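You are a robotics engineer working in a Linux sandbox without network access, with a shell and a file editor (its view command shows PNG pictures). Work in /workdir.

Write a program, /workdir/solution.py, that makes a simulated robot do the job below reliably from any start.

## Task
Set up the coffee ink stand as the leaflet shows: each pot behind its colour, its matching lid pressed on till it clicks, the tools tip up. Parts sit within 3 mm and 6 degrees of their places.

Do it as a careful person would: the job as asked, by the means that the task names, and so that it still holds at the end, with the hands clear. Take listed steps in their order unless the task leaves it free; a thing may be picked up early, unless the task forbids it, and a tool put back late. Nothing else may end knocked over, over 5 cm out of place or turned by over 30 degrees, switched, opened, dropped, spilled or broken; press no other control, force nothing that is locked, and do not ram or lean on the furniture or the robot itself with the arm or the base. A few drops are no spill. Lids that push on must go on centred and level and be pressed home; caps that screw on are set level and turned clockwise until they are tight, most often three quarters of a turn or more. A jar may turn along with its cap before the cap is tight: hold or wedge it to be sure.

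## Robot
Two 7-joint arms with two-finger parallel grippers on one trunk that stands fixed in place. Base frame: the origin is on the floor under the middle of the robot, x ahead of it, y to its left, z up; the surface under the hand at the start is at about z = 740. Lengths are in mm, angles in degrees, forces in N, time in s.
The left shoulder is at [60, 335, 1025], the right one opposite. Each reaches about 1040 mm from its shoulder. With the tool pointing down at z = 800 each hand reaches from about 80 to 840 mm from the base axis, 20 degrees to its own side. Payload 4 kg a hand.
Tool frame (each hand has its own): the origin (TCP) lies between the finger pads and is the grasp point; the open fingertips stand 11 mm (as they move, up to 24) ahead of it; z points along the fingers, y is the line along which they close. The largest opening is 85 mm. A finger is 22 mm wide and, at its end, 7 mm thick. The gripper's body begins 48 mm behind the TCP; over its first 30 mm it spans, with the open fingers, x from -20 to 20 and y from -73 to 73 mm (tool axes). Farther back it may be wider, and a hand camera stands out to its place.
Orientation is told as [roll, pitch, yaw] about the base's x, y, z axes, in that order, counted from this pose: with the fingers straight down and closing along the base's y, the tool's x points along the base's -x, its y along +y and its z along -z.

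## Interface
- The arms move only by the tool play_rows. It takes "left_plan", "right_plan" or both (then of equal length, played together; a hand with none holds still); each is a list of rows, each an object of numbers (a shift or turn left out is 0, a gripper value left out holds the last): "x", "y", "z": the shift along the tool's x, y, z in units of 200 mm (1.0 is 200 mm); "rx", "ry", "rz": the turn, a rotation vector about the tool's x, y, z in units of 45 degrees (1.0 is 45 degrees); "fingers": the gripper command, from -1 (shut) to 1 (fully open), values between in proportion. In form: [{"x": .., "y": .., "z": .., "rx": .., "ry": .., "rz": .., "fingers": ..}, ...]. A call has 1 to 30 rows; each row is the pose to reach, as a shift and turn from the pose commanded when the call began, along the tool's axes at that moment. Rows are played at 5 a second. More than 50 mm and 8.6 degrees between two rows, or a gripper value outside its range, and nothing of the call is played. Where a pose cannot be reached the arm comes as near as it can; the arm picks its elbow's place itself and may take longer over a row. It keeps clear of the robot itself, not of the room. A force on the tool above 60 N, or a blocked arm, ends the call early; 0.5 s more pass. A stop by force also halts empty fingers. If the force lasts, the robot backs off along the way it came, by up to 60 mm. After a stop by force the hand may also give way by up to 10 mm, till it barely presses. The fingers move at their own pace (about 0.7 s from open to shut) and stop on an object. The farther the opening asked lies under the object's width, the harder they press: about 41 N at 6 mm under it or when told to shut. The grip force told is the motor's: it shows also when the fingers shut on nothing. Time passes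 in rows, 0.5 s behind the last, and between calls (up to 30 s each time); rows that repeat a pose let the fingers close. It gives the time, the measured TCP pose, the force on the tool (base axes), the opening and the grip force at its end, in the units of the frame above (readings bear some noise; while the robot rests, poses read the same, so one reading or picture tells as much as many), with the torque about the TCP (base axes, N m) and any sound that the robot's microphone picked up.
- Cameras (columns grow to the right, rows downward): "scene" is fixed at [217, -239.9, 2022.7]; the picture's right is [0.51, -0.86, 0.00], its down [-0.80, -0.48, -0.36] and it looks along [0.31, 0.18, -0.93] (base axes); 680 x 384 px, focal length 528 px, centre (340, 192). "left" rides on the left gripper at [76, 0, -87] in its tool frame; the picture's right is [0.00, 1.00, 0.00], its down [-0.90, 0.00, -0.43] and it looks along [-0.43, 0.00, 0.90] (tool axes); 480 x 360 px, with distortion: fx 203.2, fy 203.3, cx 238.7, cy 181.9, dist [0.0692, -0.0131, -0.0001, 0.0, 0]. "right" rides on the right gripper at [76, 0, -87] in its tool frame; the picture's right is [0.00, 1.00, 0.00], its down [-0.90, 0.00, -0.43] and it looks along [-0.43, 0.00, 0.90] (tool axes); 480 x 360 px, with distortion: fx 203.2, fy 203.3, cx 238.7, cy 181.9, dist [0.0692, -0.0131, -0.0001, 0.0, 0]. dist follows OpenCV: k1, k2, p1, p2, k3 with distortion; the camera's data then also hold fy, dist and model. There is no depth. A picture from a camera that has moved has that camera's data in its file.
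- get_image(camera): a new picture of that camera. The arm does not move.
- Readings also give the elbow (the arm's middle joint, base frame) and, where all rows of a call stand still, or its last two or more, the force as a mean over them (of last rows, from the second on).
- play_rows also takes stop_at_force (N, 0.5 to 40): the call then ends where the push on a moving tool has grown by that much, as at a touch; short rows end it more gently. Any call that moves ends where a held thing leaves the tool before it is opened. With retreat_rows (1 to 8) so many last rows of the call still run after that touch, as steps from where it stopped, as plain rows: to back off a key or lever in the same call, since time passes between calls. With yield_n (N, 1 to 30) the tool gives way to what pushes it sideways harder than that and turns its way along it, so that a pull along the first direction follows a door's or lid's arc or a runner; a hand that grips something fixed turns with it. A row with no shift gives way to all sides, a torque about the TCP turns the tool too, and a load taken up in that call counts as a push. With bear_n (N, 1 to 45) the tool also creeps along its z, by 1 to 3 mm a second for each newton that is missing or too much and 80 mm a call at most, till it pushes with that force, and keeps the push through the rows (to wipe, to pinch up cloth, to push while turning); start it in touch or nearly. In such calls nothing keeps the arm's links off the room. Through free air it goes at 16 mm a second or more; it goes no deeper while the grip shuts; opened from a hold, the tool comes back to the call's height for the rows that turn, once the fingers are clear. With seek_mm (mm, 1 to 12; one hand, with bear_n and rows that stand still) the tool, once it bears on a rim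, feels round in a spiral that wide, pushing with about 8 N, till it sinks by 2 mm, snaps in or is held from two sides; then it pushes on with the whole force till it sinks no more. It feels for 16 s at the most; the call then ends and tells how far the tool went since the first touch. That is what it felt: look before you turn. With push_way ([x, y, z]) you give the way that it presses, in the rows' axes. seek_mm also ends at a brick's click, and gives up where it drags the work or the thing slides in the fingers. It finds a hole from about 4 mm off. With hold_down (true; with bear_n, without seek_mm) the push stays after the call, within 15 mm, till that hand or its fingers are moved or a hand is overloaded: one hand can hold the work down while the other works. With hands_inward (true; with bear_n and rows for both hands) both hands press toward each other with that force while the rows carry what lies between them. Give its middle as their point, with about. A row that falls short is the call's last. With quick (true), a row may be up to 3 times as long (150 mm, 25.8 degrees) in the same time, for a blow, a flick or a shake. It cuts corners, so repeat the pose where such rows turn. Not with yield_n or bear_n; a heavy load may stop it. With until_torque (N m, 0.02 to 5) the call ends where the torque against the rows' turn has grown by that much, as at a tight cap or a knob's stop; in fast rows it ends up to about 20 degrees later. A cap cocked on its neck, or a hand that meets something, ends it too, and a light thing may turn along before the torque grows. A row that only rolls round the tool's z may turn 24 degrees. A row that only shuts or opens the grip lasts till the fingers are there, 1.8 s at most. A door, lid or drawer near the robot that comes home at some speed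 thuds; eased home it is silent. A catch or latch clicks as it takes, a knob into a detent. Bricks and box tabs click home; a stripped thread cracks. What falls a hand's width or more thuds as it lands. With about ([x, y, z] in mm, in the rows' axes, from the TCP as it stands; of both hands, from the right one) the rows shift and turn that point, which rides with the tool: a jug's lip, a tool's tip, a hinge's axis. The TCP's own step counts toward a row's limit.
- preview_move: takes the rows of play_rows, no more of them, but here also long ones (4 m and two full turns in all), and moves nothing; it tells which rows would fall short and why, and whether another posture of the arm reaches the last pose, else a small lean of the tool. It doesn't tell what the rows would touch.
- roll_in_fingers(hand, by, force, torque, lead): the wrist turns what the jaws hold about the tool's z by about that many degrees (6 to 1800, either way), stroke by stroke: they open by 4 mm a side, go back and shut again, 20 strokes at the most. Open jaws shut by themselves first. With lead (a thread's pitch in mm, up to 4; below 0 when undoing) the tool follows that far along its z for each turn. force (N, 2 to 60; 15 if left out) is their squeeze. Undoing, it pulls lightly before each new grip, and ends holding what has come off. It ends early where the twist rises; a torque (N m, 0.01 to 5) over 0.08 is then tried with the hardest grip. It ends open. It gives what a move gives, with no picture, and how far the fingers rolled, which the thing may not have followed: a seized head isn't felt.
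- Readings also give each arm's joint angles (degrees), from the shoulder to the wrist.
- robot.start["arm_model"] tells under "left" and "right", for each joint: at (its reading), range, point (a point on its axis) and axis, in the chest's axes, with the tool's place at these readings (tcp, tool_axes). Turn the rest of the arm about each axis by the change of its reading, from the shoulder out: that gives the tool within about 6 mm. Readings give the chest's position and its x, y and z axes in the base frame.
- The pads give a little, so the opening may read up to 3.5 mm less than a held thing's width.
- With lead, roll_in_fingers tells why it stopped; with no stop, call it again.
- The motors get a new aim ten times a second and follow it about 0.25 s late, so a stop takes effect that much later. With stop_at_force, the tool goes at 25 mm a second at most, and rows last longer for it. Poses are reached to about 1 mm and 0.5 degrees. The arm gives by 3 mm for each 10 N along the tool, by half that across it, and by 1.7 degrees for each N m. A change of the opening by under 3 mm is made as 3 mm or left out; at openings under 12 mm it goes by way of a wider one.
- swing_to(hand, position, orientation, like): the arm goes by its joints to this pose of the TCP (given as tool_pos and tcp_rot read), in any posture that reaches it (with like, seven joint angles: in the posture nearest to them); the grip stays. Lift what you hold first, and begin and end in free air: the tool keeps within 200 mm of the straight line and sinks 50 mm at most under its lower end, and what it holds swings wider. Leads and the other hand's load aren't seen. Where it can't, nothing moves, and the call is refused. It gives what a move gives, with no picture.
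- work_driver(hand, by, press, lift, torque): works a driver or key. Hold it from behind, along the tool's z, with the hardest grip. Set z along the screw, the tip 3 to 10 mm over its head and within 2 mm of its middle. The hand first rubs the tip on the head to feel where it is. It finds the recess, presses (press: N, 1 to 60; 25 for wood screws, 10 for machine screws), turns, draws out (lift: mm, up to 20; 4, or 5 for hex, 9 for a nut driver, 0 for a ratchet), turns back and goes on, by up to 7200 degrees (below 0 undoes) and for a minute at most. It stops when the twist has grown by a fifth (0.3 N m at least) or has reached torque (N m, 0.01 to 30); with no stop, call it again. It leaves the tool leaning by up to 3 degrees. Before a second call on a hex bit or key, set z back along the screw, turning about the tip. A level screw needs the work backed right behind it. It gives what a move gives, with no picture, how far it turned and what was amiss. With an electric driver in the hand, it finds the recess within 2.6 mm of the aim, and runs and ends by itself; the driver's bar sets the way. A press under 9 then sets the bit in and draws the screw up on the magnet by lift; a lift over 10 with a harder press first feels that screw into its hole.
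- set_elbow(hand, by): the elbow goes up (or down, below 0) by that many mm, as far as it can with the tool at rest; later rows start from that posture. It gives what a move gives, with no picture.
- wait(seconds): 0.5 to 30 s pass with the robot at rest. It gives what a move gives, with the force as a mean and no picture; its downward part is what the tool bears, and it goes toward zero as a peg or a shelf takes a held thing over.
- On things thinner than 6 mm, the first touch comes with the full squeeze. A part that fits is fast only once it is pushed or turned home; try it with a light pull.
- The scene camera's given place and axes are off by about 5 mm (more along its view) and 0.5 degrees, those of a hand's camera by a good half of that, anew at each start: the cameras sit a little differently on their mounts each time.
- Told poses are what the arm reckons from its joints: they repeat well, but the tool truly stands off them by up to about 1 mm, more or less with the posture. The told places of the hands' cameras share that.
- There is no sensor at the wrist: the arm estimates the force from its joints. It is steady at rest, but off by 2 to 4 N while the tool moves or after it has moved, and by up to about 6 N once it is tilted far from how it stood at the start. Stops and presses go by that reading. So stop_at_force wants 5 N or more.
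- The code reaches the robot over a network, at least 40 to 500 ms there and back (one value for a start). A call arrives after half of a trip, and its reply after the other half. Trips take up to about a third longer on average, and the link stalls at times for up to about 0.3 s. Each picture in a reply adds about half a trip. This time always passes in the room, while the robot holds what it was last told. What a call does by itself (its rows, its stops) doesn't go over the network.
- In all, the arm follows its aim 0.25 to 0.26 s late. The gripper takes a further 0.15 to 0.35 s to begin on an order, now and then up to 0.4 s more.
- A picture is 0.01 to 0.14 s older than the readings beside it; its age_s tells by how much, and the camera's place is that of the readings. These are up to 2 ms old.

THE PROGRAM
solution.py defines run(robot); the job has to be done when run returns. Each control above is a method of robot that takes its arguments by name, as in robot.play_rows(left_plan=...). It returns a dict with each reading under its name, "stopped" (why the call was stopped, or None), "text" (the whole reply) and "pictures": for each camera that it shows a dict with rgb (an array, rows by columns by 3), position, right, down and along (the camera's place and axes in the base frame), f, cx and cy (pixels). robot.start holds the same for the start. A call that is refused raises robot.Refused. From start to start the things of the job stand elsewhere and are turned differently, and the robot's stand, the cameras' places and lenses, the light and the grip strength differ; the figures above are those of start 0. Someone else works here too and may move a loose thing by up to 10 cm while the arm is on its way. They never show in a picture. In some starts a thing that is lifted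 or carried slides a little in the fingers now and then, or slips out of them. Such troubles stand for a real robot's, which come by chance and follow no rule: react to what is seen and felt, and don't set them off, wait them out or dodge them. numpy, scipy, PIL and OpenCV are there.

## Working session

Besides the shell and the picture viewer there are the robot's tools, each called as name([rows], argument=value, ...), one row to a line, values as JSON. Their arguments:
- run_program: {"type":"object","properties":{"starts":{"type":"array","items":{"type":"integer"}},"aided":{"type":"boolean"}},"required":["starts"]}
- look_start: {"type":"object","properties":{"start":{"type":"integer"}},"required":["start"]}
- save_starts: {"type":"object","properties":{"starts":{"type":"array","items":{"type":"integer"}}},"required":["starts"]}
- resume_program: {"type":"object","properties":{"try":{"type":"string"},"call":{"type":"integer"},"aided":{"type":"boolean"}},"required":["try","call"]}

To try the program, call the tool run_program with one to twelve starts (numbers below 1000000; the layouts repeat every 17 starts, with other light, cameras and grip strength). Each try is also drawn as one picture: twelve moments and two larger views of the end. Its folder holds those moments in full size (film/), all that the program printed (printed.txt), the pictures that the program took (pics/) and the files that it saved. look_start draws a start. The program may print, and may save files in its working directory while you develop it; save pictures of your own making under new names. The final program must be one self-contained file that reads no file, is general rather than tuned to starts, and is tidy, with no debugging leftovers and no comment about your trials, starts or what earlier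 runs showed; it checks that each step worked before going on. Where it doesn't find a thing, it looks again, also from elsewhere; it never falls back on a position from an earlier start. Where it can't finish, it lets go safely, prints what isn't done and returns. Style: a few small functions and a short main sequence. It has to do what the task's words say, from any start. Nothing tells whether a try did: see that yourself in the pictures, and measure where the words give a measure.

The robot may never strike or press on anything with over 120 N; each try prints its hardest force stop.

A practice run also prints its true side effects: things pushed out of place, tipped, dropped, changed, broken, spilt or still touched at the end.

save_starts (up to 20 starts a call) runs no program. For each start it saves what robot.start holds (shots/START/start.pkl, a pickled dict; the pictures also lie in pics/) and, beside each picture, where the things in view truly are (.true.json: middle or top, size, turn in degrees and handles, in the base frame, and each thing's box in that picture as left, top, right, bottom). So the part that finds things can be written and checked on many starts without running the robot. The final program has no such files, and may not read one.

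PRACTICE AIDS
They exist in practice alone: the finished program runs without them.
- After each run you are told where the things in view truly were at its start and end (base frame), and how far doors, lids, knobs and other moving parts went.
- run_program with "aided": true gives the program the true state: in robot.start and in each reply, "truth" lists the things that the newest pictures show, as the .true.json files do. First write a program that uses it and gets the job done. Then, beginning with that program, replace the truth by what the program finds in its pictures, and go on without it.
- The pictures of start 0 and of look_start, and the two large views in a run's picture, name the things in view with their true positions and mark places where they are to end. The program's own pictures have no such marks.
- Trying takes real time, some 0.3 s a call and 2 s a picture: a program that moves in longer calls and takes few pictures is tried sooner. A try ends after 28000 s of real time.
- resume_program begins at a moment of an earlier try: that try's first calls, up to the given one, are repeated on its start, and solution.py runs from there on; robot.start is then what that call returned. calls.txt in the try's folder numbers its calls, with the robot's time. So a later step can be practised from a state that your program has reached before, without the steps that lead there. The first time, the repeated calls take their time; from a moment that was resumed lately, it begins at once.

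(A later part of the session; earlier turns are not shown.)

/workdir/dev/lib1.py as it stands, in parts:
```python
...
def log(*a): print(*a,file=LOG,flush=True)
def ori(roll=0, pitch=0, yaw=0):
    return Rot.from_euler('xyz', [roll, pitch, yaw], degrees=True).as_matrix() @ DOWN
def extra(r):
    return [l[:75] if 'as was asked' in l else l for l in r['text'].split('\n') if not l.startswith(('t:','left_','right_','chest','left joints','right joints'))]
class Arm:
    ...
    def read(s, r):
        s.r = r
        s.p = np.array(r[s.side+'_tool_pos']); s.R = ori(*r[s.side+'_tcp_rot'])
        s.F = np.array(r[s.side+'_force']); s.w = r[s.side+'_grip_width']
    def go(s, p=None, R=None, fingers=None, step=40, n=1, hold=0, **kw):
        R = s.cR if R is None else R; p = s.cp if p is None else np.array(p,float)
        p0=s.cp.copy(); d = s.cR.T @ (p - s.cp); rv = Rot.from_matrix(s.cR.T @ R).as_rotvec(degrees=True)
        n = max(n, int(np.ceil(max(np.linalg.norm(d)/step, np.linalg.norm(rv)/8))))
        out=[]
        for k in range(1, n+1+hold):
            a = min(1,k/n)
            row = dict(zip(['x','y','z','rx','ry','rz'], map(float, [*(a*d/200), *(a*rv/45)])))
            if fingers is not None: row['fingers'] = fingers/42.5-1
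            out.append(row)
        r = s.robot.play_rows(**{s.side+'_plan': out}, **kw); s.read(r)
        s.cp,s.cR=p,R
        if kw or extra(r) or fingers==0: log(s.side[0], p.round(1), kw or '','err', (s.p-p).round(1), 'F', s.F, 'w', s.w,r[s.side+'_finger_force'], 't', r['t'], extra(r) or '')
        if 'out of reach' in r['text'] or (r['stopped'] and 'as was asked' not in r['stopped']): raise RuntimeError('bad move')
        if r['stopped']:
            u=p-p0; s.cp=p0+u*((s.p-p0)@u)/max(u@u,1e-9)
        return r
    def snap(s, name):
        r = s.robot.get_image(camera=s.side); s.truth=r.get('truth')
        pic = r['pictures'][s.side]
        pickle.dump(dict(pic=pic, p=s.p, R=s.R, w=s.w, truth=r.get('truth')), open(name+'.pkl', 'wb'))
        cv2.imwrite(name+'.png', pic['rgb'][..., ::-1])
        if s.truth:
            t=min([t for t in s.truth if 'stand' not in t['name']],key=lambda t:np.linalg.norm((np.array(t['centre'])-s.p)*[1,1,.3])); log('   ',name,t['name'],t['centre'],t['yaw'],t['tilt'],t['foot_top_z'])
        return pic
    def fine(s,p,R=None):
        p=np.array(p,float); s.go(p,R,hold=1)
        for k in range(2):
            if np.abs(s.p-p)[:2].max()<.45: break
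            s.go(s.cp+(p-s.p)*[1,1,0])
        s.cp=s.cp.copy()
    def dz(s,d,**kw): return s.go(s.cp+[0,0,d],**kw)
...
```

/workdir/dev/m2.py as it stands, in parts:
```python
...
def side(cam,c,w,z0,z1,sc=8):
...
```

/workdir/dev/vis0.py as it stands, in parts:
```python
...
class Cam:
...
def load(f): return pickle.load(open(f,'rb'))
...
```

```bash
cd /workdir; cat runs/008*/log.txt | sed 's/  */ /g; s/\.0\b//g'
```

```text
 s0 inking fork [592, -101, 833] -90 7 [757, 909]
r [ 599. -102. 885.] err [0.2 0.2 0.1] F [-0.8 0.8 0.6] w 2.4 32.4 t 208.2 
0 0 grip [([598, -102, 833], -90, 0, [757, 909])] [ 599.2 -101.8 885.1] [-0.2, 0, -90.1] 2.4
 s1 inking fork [598, -102, 833] -90 0 [757, 909]
 open [([595, -102, 833], -90, 2, [757, 909])] [ 599.2 -101.8 885.1] [-0.2, 0, -90.1] 13.9
 wide [([592, -102, 833], -90, 5, [757, 909])] [ 599.2 -101.8 885.1] [-0.2, 0, -90.1] 40
r [ 599. -102. 885.] err [0.2 0.2 0. ] F [-0.8 0.7 0.5] w 2.4 31.9 t 216.3 
0 3 grip [([598, -102, 833], -90, 0, [757, 909])] [ 599.2 -101.8 885. ] [-0.2, 0, -90.1] 2.4
 up [([599, -102, 837], -90, 0, [761, 913])] [ 600.4 -101.7 888.6] [-0.2, 0.1, -90.1] 2.4
 down [([599, -102, 833], -90, 0, [757, 909])] [ 600. -102. 884.8] [-0.2, 0, -90.1] 2.4
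 open [([596, -102, 833], -90, 2, [757, 909])] [ 599.9 -102. 884.8] [-0.2, 0, -90.1] 13.9
 wide [([592, -102, 833], -90, 5, [757, 909])] [ 599.9 -102. 884.8] [-0.2, 0, -90.1] 40
r [ 599.6 -101.6 885. ] err [1. 0.6 0.2] F [-0.9 -0.5 1.2] w 2.4 32.1 t 228.6 
0.7 3 grip [([599, -102, 833], -90, 1, [757, 909])] [ 600.6 -101. 885.2] [-0.9, -0.1, -90.1] 2.4
 up [([599, -102, 836], -90, 1, [760, 912])] [ 600.6 -101.1 888.3] [-0.9, -0.1, -90.1] 2.4
 down [([599, -102, 833], -90, 1, [757, 909])] [ 600.6 -100.9 885. ] [-0.9, -0.1, -90.1] 2.4
 open [([602, -102, 833], -90, 3, [757, 909])] [ 600.6 -100.9 885. ] [-0.9, -0.1, -90.1] 13.9
 wide [([606, -102, 833], -90, 6, [757, 909])] [ 600.6 -100.9 885. ] [-0.9, -0.1, -90.1] 40
r [ 601.2 -102.5 885. ] err [1.1 0.3 0. ] F [ 0.3 -0.1 0.8] w 2.4 31.9 t 239.8 
1.4 3 grip [([600, -102, 833], -90, 1, [757, 909])] [ 602.3 -102.2 885. ] [-1.3, 0.2, -90.1] 2.4
 up [([600, -102, 836], -90, 1, [760, 912])] [ 601.9 -102.5 888.4] [-1.3, 0.2, -90.1] 2.4
 down [([600, -102, 833], -90, 1, [757, 909])] [ 602.2 -102.3 885.1] [-1.3, 0.2, -90.1] 2.4
 open [([599, -102, 833], -90, 0, [757, 909])] [ 602.2 -102.3 885.3] [-1.3, 0.2, -90.1] 13.9
 wide [([592, -102, 833], -90, 5, [757, 909])] [ 602.2 -102.2 885.3] [-1.3, 0.2, -90.1] 40
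r [ 597. -101.8 885. ] err [ 0.8 -0.2 -0.1] F [0.9 0.6 0.1] w 2.4 32 t 250.5 
-0.7 3 grip [([598, -102, 833], -90, 0, [757, 909])] [ 597.8 -102. 884.9] [0.5, 0.1, -90.1] 2.4
 up [([598, -102, 836], -90, 1, [760, 912])] [ 597.9 -102. 888.1] [0.5, 0.1, -90.1] 2.4
 down [([597, -102, 833], -90, 0, [757, 909])] [ 597.8 -101.9 885.2] [0.5, 0.1, -90.1] 2.4
 open [([594, -102, 833], -90, 3, [757, 909])] [ 597.8 -102. 885.2] [0.5, 0.1, -90.1] 13.9
 wide [([592, -102, 833], -90, 5, [757, 909])] [ 597.8 -102. 885.2] [0.5, 0.1, -90.1] 40
r [ 594.9 -102. 885. ] err [ 0.5 1.1 -0.2] F [-0.4 0.2 0.5] w 2.4 31.8 t 262.2 
-1.4 3 grip [([596, -102, 833], -90, 1, [757, 909])] [ 595.4 -100.9 884.8] [1.6, -0.1, -90.1] 2.4
 up [([597, -103, 836], -90, 2, [760, 912])] [ 596.1 -101.6 887.8] [1.6, 0.1, -90.1] 2.4
 down [([596, -103, 833], -90, 2, [757, 909])] [ 595.9 -101.3 884.8] [1.6, 0, -90.1] 2.4
 open [([593, -102, 833], -90, 4, [757, 909])] [ 595.9 -101.3 884.8] [1.6, 0, -90.1] 13.9
 wide [([592, -102, 833], -90, 5, [757, 909])] [ 595.9 -101.3 884.8] [1.6, 0, -90.1] 40
r [ 597.8 -102.2 885. ] err [1.2 0.6 0.8] F [-0.5 1.2 0.5] w 2.4 31.9 t 275.1 
0 3 grip [([598, -102, 833], -90, 0, [757, 909])] [ 599. -101.6 885.8] [0.1, 0.2, -90.1] 2.4
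 up [([598, -103, 836], -90, 0, [760, 912])] [ 598.8 -101.4 889. ] [0.1, 0.2, -90.1] 2.4
 down [([598, -102, 833], -90, 0, [757, 909])] [ 598.7 -101.5 885.9] [0.1, 0.1, -90.1] 2.4
 open [([602, -102, 833], -90, 3, [757, 909])] [ 598.7 -101.5 885.8] [0.1, 0.2, -90.1] 13.9
 wide [([606, -102, 833], -90, 6, [757, 909])] [ 598.7 -101.4 885.9] [0.1, 0.2, -90.1] 40
 s2 rail post [599, -58, 792] -90 0 [759, 825]
 s3 inking fork [606, -102, 833] -90 6 [757, 909]
r [ 595. -102. 879.2] err [ 1.1 -0.3 0.7] F [-1.1 0.7 1. ] w 22.1 37.7 t 296.1 
edge grip [([606, -101, 833], -90, 6, [757, 909])] [ 596.1 -102.3 879.9] [0.1, -30, -0.2] 22.1
 up [([606, -101, 838], -90, 6, [762, 914])] [ 596.2 -101.9 885.4] [0.1, -30, -0.2] 22.1
 down [([606, -100, 833], -90, 6, [757, 909])] [ 596.4 -101.4 880.1] [0.1, -30.1, -0.1] 22.1
 open [([606, -102, 833], -90, 6, [757, 909])] [ 596.4 -101.7 880.2] [0.1, -30.1, -0.1] 30.4
r [ 594.9 -102.4 879.2] err [1.6 0.1 0.8] F [-2.2 0.9 0.5] w 22.1 38 t 306.7 
edge grip [([606, -101, 833], -90, 6, [757, 909])] [ 596.5 -102.3 880. ] [0.1, -30.1, -0.2] 22.1
 up [([606, -101, 838], -90, 6, [762, 914])] [ 595.9 -102.5 885.3] [0.1, -30, -0.2] 22.1
 down [([606, -101, 833], -90, 6, [757, 909])] [ 596.3 -101.8 879.8] [0.1, -30.1, -0.1] 22.1
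 open [([606, -102, 833], -90, 6, [757, 909])] [ 596.2 -102. 879.7] [0.1, -30.1, -0.1] 30.4
r [ 594.5 -102.1 879.2] err [ 1.6 -0.1 0.8] F [-0.9 0.3 0.6] w 22.1 38.4 t 316.1 
edge grip [([606, -101, 833], -90, 6, [757, 909])] [ 596.1 -102.2 880. ] [0.2, -30.1, -0.1] 22.1
 up [([606, -101, 839], -90, 6, [763, 915])] [ 595.7 -102.5 886. ] [0.1, -30.1, -0.2] 22.1
r [ 594.5 -102.1 873.2] {'stop_at_force': 6} err [2.1 0. 6.4] F [-0.1 -0.4 1.2] w 22.1 37.4 t 318.8 ['stopped in row 4 (right hand): the force on the tool changed by as much as ']
 down [([606, -100, 833], -90, 7, [757, 908])] [ 596.6 -102.1 879.6] [0.1, -30.1, -0.2] 22.1
 open [([607, -101, 833], -90, 8, [757, 908])] [ 596.4 -102. 879.6] [0.1, -30.1, -0.1] 30.4
r [ 594.4 -101.9 879.2] err [1.2 0. 0. ] F [-0.8 -0.2 0.3] w 22.1 37.9 t 327.1 
edge grip [([607, -100, 833], -90, 8, [757, 908])] [ 595.6 -101.9 879.2] [0.1, -30.2, -0.1] 22.1
 up [([606, -101, 839], -90, 8, [763, 914])] [ 595.2 -101.9 885.1] [0.1, -30.1, -0.1] 22.1
r [ 594.4 -101.9 873.2] {'stop_at_force': 6} err [1.4 0. 5.8] F [-1. 0.2 2.3] w 22.1 37.8 t 329.8 ['stopped in row 4 (right hand): the force on the tool changed by as much as ']
 down [([607, -101, 832], -90, 9, [757, 908])] [ 595.8 -101.9 879. ] [0.1, -30.1, -0.1] 22.1
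 open [([607, -101, 832], -90, 9, [757, 908])] [ 595.9 -101.9 879. ] [0.1, -30.1, -0.1] 30.4
```

```bash
cd /workdir/dev; cat > m3.py <<'EOF'
from m2 import *
g=lambda r,n:Cam(load(f'/workdir/runs/{r}_start3/{n}.pkl'))
ims=[side(g('007','forke'),[598,-100],15,815,985,5),side(g('007','forkd'),[695,-338],15,827,997,5),side(g('007','brushd'),[694,-267],15,827,997,5),side(g('007','pend'),[695,-208],15,827,997,5),side(g('007','brusha'),[695,-270],15,745,915,5),side(g('007','pena'),[695,-210],15,745,915,5),side(g('008','s0'),[599,-102],25,745,915,5),side(g('008','s1'),[599,-102],25,745,915,5),side(g('008','s2'),[599,-102],25,745,915,5)]
cv2.imwrite('../v/a.png',np.hstack(ims))
EOF
python3 m3.py; cd ..; cat dev/lib1.py > solution.py; cat >> solution.py <<'EOF'
def run(robot):
    L, R = Arm(robot,'left'), Arm(robot,'right')
    robot.get_image(camera='scene')
    for k in range(25):
        r=robot.wait(seconds=0.5 if k<20 else 5)
        log(r['t'],[(x['name'][-4:],x['centre'][:2],x['yaw'],x['tilt']) for x in r['truth'] if x['name'][-4:] in ('fork','rush',' pen','rail','post')])
EOF
```

```text
(no output)
```

View /workdir/v/a.png

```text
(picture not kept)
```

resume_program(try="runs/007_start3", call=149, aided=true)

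```text
start 3: the program ran to its end; ended at 252 s after 26 calls; force stops 0; side effects: none; picture: runs/009_start3/film.png
truly, at the start (base frame, mm): pale coffee ink pot middle [615.0, 120.0, 768.0], turned -90.0 degrees; light coffee ink pot middle [516.0, 54.0, 768.0], turned 113.0 degrees; strong coffee ink pot middle [535.0, 120.0, 768.0], turned -90.0 degrees; dark coffee ink pot middle [610.0, 54.0, 768.0], turned -118.0 degrees; rail post middle [695.0, 30.0, 784.0], turned -90.0 degrees; rail post middle [695.0, -30.0, 784.0], turned -90.0 degrees; tool rail middle [760.0, 0.0, 762.0], turned -90.0 degrees; inking fork middle [695.0, -340.0, 825.0], turned -90.0 degrees; wash brush middle [695.0, -270.0, 828.0], turned -90.0 degrees; dip pen middle [695.0, -210.0, 826.0], turned -90.0 degrees; pot lid middle [535.0, -420.0, 755.0], turned -90.0 degrees; pot lid middle [615.0, -420.0, 755.0], turned -90.0 degrees; pot lid middle [615.0, -340.0, 755.0], turned -90.0 degrees; pot lid middle [535.0, -340.0, 755.0], turned -90.0 degrees; ink stand base middle [565.0, -150.0, 760.0], turned -90.0 degrees; ink stand project board middle [635.0, -150.0, 764.0], turned -90.0 degrees
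truly, at the end (base frame, mm): pale coffee ink pot middle [615.0, 120.0, 768.0], turned -90.0 degrees; light coffee ink pot middle [516.0, 54.0, 768.0], turned 113.0 degrees; strong coffee ink pot middle [535.0, 120.0, 768.0], turned -90.0 degrees; dark coffee ink pot middle [610.0, 54.0, 768.0], turned -118.0 degrees; rail post middle [599.0, -57.0, 792.0], turned -90.0 degrees; rail post middle [599.0, -241.0, 792.0], turned -91.0 degrees; tool rail middle [599.0, -149.0, 818.0], turned -90.0 degrees; inking fork middle [592.0, -101.0, 833.0], turned -90.0 degrees; wash brush middle [598.0, -150.0, 836.0], turned -91.0 degrees; dip pen middle [599.0, -197.0, 834.0], turned -90.0 degrees; pot lid middle [535.0, -420.0, 755.0], turned -90.0 degrees; pot lid middle [615.0, -420.0, 755.0], turned -90.0 degrees; pot lid middle [615.0, -340.0, 755.0], turned -90.0 degrees; pot lid middle [535.0, -340.0, 755.0], turned -90.0 degrees; ink stand base middle [565.0, -150.0, 760.0], turned -90.0 degrees; ink stand project board middle [635.0, -150.0, 764.0], turned -90.0 degrees
```

```bash
cd /workdir; cat runs/009*/log.txt | sed "s/  */ /g; s/\.0\b//g; s/[][(',]//g"
```

```text
198.1 post 599 -57 -90 0) post 599 -241 -91 0) rail 599 -149 -90 0) fork 592 -101 -90 7) rush 598 -150 -91 0)  pen 599 -197 -90 0)
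199.4 post 599 -57 -90 0) post 599 -241 -91 0) rail 599 -149 -90 0) fork 592 -101 -90 7) rush 598 -150 -91 0)  pen 599 -197 -90 0)
200.7 post 599 -57 -90 0) post 599 -241 -91 0) rail 599 -149 -90 0) fork 592 -101 -90 7) rush 598 -150 -91 0)  pen 599 -197 -90 0)
201.9 post 599 -57 -90 0) post 599 -241 -91 0) rail 599 -149 -90 0) fork 592 -101 -90 7) rush 598 -150 -91 0)  pen 599 -197 -90 0)
203.2 post 599 -57 -90 0) post 599 -241 -91 0) rail 599 -149 -90 0) fork 592 -101 -90 7) rush 598 -150 -91 0)  pen 599 -197 -90 0)
204.5 post 599 -57 -90 0) post 599 -241 -91 0) rail 599 -149 -90 0) fork 592 -101 -90 7) rush 598 -150 -91 0)  pen 599 -197 -90 0)
205.8 post 599 -57 -90 0) post 599 -241 -91 0) rail 599 -149 -90 0) fork 592 -101 -90 7) rush 598 -150 -91 0)  pen 599 -197 -90 0)
207 post 599 -57 -90 0) post 599 -241 -91 0) rail 599 -149 -90 0) fork 592 -101 -90 7) rush 598 -150 -91 0)  pen 599 -197 -90 0)
208.5 post 599 -57 -90 0) post 599 -241 -91 0) rail 599 -149 -90 0) fork 592 -101 -90 7) rush 598 -150 -91 0)  pen 599 -197 -90 0)
209.8 post 599 -57 -90 0) post 599 -241 -91 0) rail 599 -149 -90 0) fork 592 -101 -90 7) rush 598 -150 -91 0)  pen 599 -197 -90 0)
211.1 post 599 -57 -90 0) post 599 -241 -91 0) rail 599 -149 -90 0) fork 592 -101 -90 7) rush 598 -150 -91 0)  pen 599 -197 -90 0)
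212.4 post 599 -57 -90 0) post 599 -241 -91 0) rail 599 -149 -90 0) fork 592 -101 -90 7) rush 598 -150 -91 0)  pen 599 -197 -90 0)
213.7 post 599 -57 -90 0) post 599 -241 -91 0) rail 599 -149 -90 0) fork 592 -101 -90 7) rush 598 -150 -91 0)  pen 599 -197 -90 0)
214.9 post 599 -57 -90 0) post 599 -241 -91 0) rail 599 -149 -90 0) fork 592 -101 -90 7) rush 598 -150 -91 0)  pen 599 -197 -90 0)
216.2 post 599 -57 -90 0) post 599 -241 -91 0) rail 599 -149 -90 0) fork 592 -101 -90 7) rush 598 -150 -91 0)  pen 599 -197 -90 0)
217.4 post 599 -57 -90 0) post 599 -241 -91 0) rail 599 -149 -90 0) fork 592 -101 -90 7) rush 598 -150 -91 0)  pen 599 -197 -90 0)
218.7 post 599 -57 -90 0) post 599 -241 -91 0) rail 599 -149 -90 0) fork 592 -101 -90 7) rush 598 -150 -91 0)  pen 599 -197 -90 0)
219.9 post 599 -57 -90 0) post 599 -241 -91 0) rail 599 -149 -90 0) fork 592 -101 -90 7) rush 598 -150 -91 0)  pen 599 -197 -90 0)
221.2 post 599 -57 -90 0) post 599 -241 -91 0) rail 599 -149 -90 0) fork 592 -101 -90 7) rush 598 -150 -91 0)  pen 599 -197 -90 0)
222.4 post 599 -57 -90 0) post 599 -241 -91 0) rail 599 -149 -90 0) fork 592 -101 -90 7) rush 598 -150 -91 0)  pen 599 -197 -90 0)
228.3 post 599 -57 -90 0) post 599 -241 -91 0) rail 599 -149 -90 0) fork 592 -101 -90 7) rush 598 -150 -91 0)  pen 599 -197 -90 0)
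234 post 599 -57 -90 0) post 599 -241 -91 0) rail 599 -149 -90 0) fork 592 -101 -90 7) rush 598 -150 -91 0)  pen 599 -197 -90 0)
239.8 post 599 -57 -90 0) post 599 -241 -91 0) rail 599 -149 -90 0) fork 592 -101 -90 7) rush 598 -150 -91 0)  pen 599 -197 -90 0)
245.6 post 599 -57 -90 0) post 599 -241 -91 0) rail 599 -149 -90 0) fork 592 -101 -90 7) rush 598 -150 -91 0)  pen 599 -197 -90 0)
251.3 post 599 -57 -90 0) post 599 -241 -91 0) rail 599 -149 -90 0) fork 592 -101 -90 7) rush 598 -150 -91 0)  pen 599 -197 -90 0)
```

```bash
cd /workdir; cat dev/lib1.py > solution.py; cat >> solution.py <<'EOF'
def run(robot):
    L, R = Arm(robot,'left'), Arm(robot,'right')
    bx,by=565,-150
    def tr():
        x=[t for t in R.r['truth'] if 'fork' in t['name']][0]
        return f"| w{R.w} {x['centre'][0]-599:.0f},{x['centre'][1]+102:.0f} t{x['tilt']} y{x['yaw']+90:.0f}"
    g=np.array([bx+34,by+48,0.])
    R.go([560,by,980],ori(0,0,0),fingers=45)
    R.go(g+[0,0,970],ori(0,0,-90)); R.go(g+[0,30,915]); R.snap('s0')
    R.go(g+[0,0,915])
    for k,(tilt,dx) in enumerate([(0,1),(0.2,1),(-0.2,1),(0.4,1),(-.4,1),(0,1),(0.3,2),(0.3,3),(0.3,4),(0,5),(0,6),(-.3,-1),(-.3,-2),(0,-3),(0,-4)]):
        O=Rot.from_euler('y',tilt,degrees=True).as_matrix()@ori(0,0,-90)
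        R.go(g+[1,0,757]-O[:,2]*128,O)
        R.go(fingers=12);R.go(fingers=0.01); R.dz(2)
        R.fine(g+[dx,0,759]-O[:,2]*128,O); R.dz(-2.3)
        s=f"{tilt} {dx} {R.p-g} {R.r['right_tcp_rot']} F{R.F} "+tr()
        for w in (3.3,6.5,14,40): R.go(fingers=w,hold=6); s+=tr()
        log(s)
EOF
```

```text
(no output)
```

resume_program(try="runs/007_start3", call=149, aided=true)

```text
start 3: the program ran to its end; ended at 470 s after 170 calls; force stops 0; side effects: none; picture: runs/010_start3/film.png
truly, at the start (base frame, mm): pale coffee ink pot middle [615.0, 120.0, 768.0], turned -90.0 degrees; light coffee ink pot middle [516.0, 54.0, 768.0], turned 113.0 degrees; strong coffee ink pot middle [535.0, 120.0, 768.0], turned -90.0 degrees; dark coffee ink pot middle [610.0, 54.0, 768.0], turned -118.0 degrees; rail post middle [695.0, 30.0, 784.0], turned -90.0 degrees; rail post middle [695.0, -30.0, 784.0], turned -90.0 degrees; tool rail middle [760.0, 0.0, 762.0], turned -90.0 degrees; inking fork middle [695.0, -340.0, 825.0], turned -90.0 degrees; wash brush middle [695.0, -270.0, 828.0], turned -90.0 degrees; dip pen middle [695.0, -210.0, 826.0], turned -90.0 degrees; pot lid middle [535.0, -420.0, 755.0], turned -90.0 degrees; pot lid middle [615.0, -420.0, 755.0], turned -90.0 degrees; pot lid middle [615.0, -340.0, 755.0], turned -90.0 degrees; pot lid middle [535.0, -340.0, 755.0], turned -90.0 degrees; ink stand base middle [565.0, -150.0, 760.0], turned -90.0 degrees; ink stand project board middle [635.0, -150.0, 764.0], turned -90.0 degrees
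truly, at the end (base frame, mm): pale coffee ink pot middle [615.0, 120.0, 768.0], turned -90.0 degrees; light coffee ink pot middle [516.0, 54.0, 768.0], turned 113.0 degrees; strong coffee ink pot middle [535.0, 120.0, 768.0], turned -90.0 degrees; dark coffee ink pot middle [610.0, 54.0, 768.0], turned -118.0 degrees; rail post middle [599.0, -58.0, 792.0], turned -91.0 degrees; tool rail middle [599.0, -150.0, 818.0], turned -90.0 degrees; inking fork middle [594.0, -103.0, 833.0], turned -90.0 degrees; wash brush middle [598.0, -150.0, 836.0], turned -91.0 degrees; dip pen middle [599.0, -198.0, 834.0], turned -90.0 degrees; pot lid middle [535.0, -420.0, 755.0], turned -90.0 degrees; pot lid middle [615.0, -420.0, 755.0], turned -90.0 degrees; pot lid middle [615.0, -340.0, 755.0], turned -90.0 degrees; pot lid middle [535.0, -340.0, 755.0], turned -90.0 degrees; ink stand base middle [565.0, -150.0, 760.0], turned -90.0 degrees; ink stand project board middle [635.0, -150.0, 764.0], turned -90.0 degrees; ink stand leaflet middle [938.0, -147.0, 873.0], turned -92.0 degrees
```

```bash
cd /workdir; cat runs/010*/log.txt | sed "s/  */ /g; s/\.0\b//g"
```

```text
 s0 inking fork [592, -101, 833] -90 7 [757, 909]
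0 1 [ 1.2 0.1 885.1] [0, 0, -89.9] F[-0.9 1. 0.9] | w2.4 0,-1 t0 y0| w2.4 0,-1 t0 y0| w6.5 0,0 t0 y0| w14.4 0,0 t0 y0| w40.4 0,0 t0 y0
0.2 1 [ 1.3 0. 884.9] [0, 0.2, -89.9] F[0.8 0.4 1.5] | w2.4 1,-1 t0 y0| w2.4 0,-1 t0 y0| w5.5 0,0 t0 y0| w13.7 0,0 t0 y0| w39.6 0,0 t0 y0
-0.2 1 [ 0.6 -0.3 884.8] [0, 0.2, -89.9] F[-0.1 0.3 1.3] | w2.4 0,-1 t0 y0| w2.4 0,-1 t0 y0| w6 0,0 t0 y0| w13.9 4,0 t2 y0| w40 7,0 t5 y0
0.4 1 [ 1.8 -0.1 884.8] [-0.4, 0.2, -89.9] F[0.5 1. 0.6] | w2.4 1,-1 t0 y0| w2.4 1,-1 t0 y0| w6 1,-1 t1 y0| w13.9 0,0 t0 y0| w40 0,0 t0 y0
-0.4 1 [ -0.1 0.1 885. ] [0.3, 0.4, -89.9] F[-0.5 -0.1 1.7] | w2.4 0,-1 t0 y0| w2.4 0,-1 t0 y0| w6.5 0,0 t0 y0| w14.4 0,0 t0 y0| w40.4 0,0 t0 y0
0 1 [ 0.8 0.1 884.7] [0, 0.1, -89.9] F[-0.2 1. 1.1] | w2.4 0,-1 t0 y0| w2.4 0,-1 t0 y0| w5.5 1,-1 t1 y0| w13.7 4,-1 t3 y0| w39.6 7,-1 t5 y0
0.3 2 [ 2.8 0.3 884.9] [-0.4, 0.4, -89.9] F[-0.5 0.2 1.2] | w2.4 2,-1 t0 y0| w2.4 2,-1 t0 y0| w6.5 2,-1 t0 y0| w14.4 2,-1 t0 y0| w40.4 2,-1 t0 y0
0.3 3 [ 3.6 0. 884.9] [-0.3, 0.1, -90] F[-0.7 0.1 1.7] | w2.4 3,-1 t0 y0| w2.4 3,-1 t0 y0| w6 1,-1 t1 y0| w13.9 -1,-1 t2 y0| w40 -7,-1 t8 y1
0.3 4 [ 5.2 0.2 884.9] [-0.3, 0.1, -90] F[-0.6 0.8 2. ] | w2.4 4,0 t0 y0| w2.4 4,0 t0 y0| w6 4,0 t0 y0| w13.9 1,0 t2 y0| w40 -6,0 t7 y0
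0 5 [ 5.4 0.1 885.2] [0.1, -0.2, -90] F[ 0. -0.1 1.5] | w2.4 5,0 t0 y0| w2.4 5,0 t0 y0| w5.5 5,0 t0 y0| w13.7 5,0 t0 y0| w39.6 5,0 t0 y0
0 6 [ 6.4 0. 884.7] [0, -0.3, -90] F[-0.1 0.8 0.7] | w2.4 6,0 t0 y0| w2.4 6,0 t0 y0| w6 6,0 t0 y0| w13.9 6,0 t0 y0| w40 6,0 t0 y0
-0.3 -1 [ -1.4 0.4 885. ] [0.4, 0.1, -90] F[-0.7 0.3 1.6] | w2.4 -2,0 t0 y0| w2.4 -2,0 t0 y0| w6.5 -2,0 t0 y0| w14.4 1,0 t2 y0| w40.4 7,0 t7 y0
-0.3 -2 [ -3.3 0.1 884.9] [0.3, 0.1, -90] F[-0.3 0.2 1.1] | w2.4 -4,0 t0 y0| w2.4 -4,0 t0 y0| w6.5 -3,0 t0 y0| w14.4 0,0 t2 y0| w40.4 7,0 t7 y0
0 -3 [ -2.5 0.1 885.3] [0, -0.3, -90] F[0.1 0.1 2. ] | w2.4 -3,0 t0 y0| w2.4 -3,0 t0 y0| w6.5 -3,0 t0 y0| w14.4 -3,0 t0 y0| w40.4 -3,0 t0 y0
0 -4 [ -4.6 0. 885. ] [0.2, 0.2, -89.9] F[0. 2. 1.7] | w2.4 -5,-1 t0 y0| w2.4 -5,-1 t0 y0| w6 -5,-1 t0 y0| w13.9 -5,-1 t0 y0| w40 -5,-1 t0 y0
```

```bash
cd /workdir; python3 - <<'EOF'
s=open('dev/lib1.py').read()
s=s.replace("if kw or extra(r) or fingers==0: log(","s.watch(r)\n        if [e for e in extra(r) if 'as much as' not in e]: log(")
s=s.replace("; log('   ',name,t['name'],t['centre'],t['yaw'],t['tilt'],t['foot_top_z'])","")
s=s.replace("        cv2.imwrite(name+'.png', pic['rgb'][..., ::-1])\n","")
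s=s.replace("        if 'out of reach' in r['text'] or (r['stopped'] and 'as was asked' not in r['stopped']): raise RuntimeError('bad move')\n","        if 'out of reach' in r['text'] or (r['stopped'] and 'as was asked' not in r['stopped']):\n            s.cp,s.cR=s.p.copy(),s.R.copy(); raise RuntimeError('bad move')\n")
s+='''    held=None
    def watch(s,r):
        if not s.held: return
        c=[t for t in r['truth'] if s.held in t['name']]
        if not c: return
        t=min(c,key=lambda t:np.linalg.norm(np.array(t['centre'])-s.p))
        rel=np.r_[np.array(t['centre'])-s.p,t['tilt'],s.w]
        if s.rel is None: s.rel=rel; s.t0=r['t']
        if abs(rel-s.rel).max()>1.6: log('   SLIP',s.held,f"{r['t']-s.t0:.1f}s after grip, at",s.p,'change',rel-s.rel,'now',t['centre'],t['tilt']); s.rel=rel
    def grip(s,name):
        s.held=name; s.rel=None; s.go(fingers=0)
    def free(s,w):
        s.held=None; s.go(fingers=w)
'''
open('dev/lib2.py','w').write(s)
EOF
cat dev/lib2.py > solution.py; cat >> solution.py <<'EOF'
def tilted(yaw,tilt): return ori(0,-tilt,yaw)
def run(robot):
    L, R = Arm(robot,'left'), Arm(robot,'right')
    T=robot.start['truth']
    get=lambda n:[np.array(t['centre']) for t in T if n in t['name']]
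    def now(H,n,p):
        q=min([np.array(t['centre']) for t in H.truth if n in t['name']],key=lambda c:np.linalg.norm(c-p))
        if np.linalg.norm(q-p)>2: log('   MOVED',n,p,q,H.r['t'])
        return q
    bx,by,_=get('stand base')[0]
    def park(H):
        sg=1 if H is L else -1
        H.go([470,by+sg*270,930],tilted(-sg*25,20),fingers=85)
    def calib(H):
        sg=1 if H is L else -1
        for k,(dx,dy,z,yaw,tilt) in enumerate([(-10,30,860,0,10),(25,40,835,0,0),(10,-40,830,0,25),(-10,30,850,45,10),(-10,80,850,90,0),(-30,40,850,-25,15),(-60,0,820,0,20)]):
            H.go([bx+dx,by+sg*dy,z],tilted(sg*yaw,tilt),hold=1); H.snap(f'cal_{H.side}{k}')
        H.dz(50)
    def job(H,G,name,tag,p,dz,O,depth,goal,lift,hover,w0,w1):
        off=-O[:,2]*depth+[0,0,dz]
        try:
            H.go(p+off+[0,0,max(60,lift)],O,fingers=85); H.snap(tag+'_a'); p=now(H,name,p)
            H.go(p+off+[0,0,45],O,fingers=w0); 
            H.fine(p+off); H.snap(tag+'_b'); p=now(H,name,p)
            H.grip(name); H.snap(tag+'_c'); H.dz(lift,step=20)
            g=np.array(goal)+off
            if tag in('fork','brush','pen'): H.go([g[0]+45,H.cp[1],H.cp[2]]); H.go([g[0]+45,g[1],H.cp[2]])
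            H.go([g[0],g[1],H.cp[2]],step=30); H.fine(g+[0,0,hover]); H.snap(tag+'_d'); G.snap(tag+'_h')
            H.dz(-hover-3,step=5,stop_at_force=7); log(tag,'left to go',(H.p-g).round(1),H.r['t'],H.r[H.side+'_finger_force'])
            H.free(w1); H.dz(30 if 'lid' in tag else 70,hold=1); H.snap(tag+'_e')
            return True
        except RuntimeError as e:
            log(tag,'FAILED'); H.held=None; H.dz(20); H.go(fingers=85); H.snap(tag+'_x'); robot.get_image(camera='scene'); H.go()
            log([(t['centre'],t['tilt'],t['yaw']) for t in H.r['truth'] if name in t['name']])
    park(L); calib(R); park(R); calib(L)
    L.go([600,by+230,900],ori()); L.snap('survey_left')
    for n,y in (('dark',-82.5),('strong',-27.5),('light',27.5),('pale',82.5)):
        job(L,R,n,'pot_'+n,get(n)[0],7,tilted(0,15),17,[bx-24,by+y,776],50,20,55,46)
    park(L)
    R.go([600,by-230,900],ori()); R.snap('survey_right')
    lids=get('pot lid')
    for k,(x0,y0,y) in enumerate(((535,-190,-82.5),(615,-190,-27.5),(615,-270,27.5),(535,-270,82.5))):
        p=min(lids,key=lambda c:np.hypot(c[0]-x0,c[1]-by-y0))
        if job(R,L,'pot lid',f'lid{k}',p,-4,ori(),23,[bx-24,by+y,794],62,14,55,46):
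            R.go(fingers=0); R.go([bx-24,by+y,828])
            for f in (12,20,28,34,40):
                r=R.dz(-16,step=4,stop_at_force=f)
                if 'snap' in r['text']: break
            log('  pressed',f,R.p[2]); R.dz(40); R.go(fingers=85); R.snap(f'lid{k}_f')
    park(R)
    for k,(p,y) in enumerate(zip(sorted(get('post'),key=lambda c:c[1]),(-92,92))):
        job(L,R,'post',f'post{k}',p,6,tilted(0,30),10,[bx+34,by+y,792],60,17,40,30)
    p=get('tool rail')[0]; O=tilted(90,-(30 if p[1]<60 else 20 if p[1]<120 else 12))
    L.go([620,p[1],900],O)
    job(L,R,'tool rail','rail',p,-5,O,23.5,[bx+34,by,818],80,17,50,42)
    L.dz(30); park(L)
    R.go([600,by-150,960],tilted(0,30))
    for n,y,z in (('pen',-48,855),('brush',0,855),('fork',48,866)):
        p=get(n)[0] if get(n) else np.array([695,by-60,826.])
        job(R,L,n,n,p,z-p[2],tilted(0,30),6,[bx+34,by+y,p[2]+8],88,71,42,35)
    R.go([520,by,900],tilted(0,30),fingers=85); R.snap('end'); park(R)
    log([(t['name'][-9:],t['centre'][0]-bx,t['centre'][1]-by,t['centre'][2],t['tilt']) for t in robot.get_image(camera='scene')['truth']].__repr__().replace('np.float64',''))
EOF
cp solution.py dev/aided1.py
```

```text
(no output)
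```

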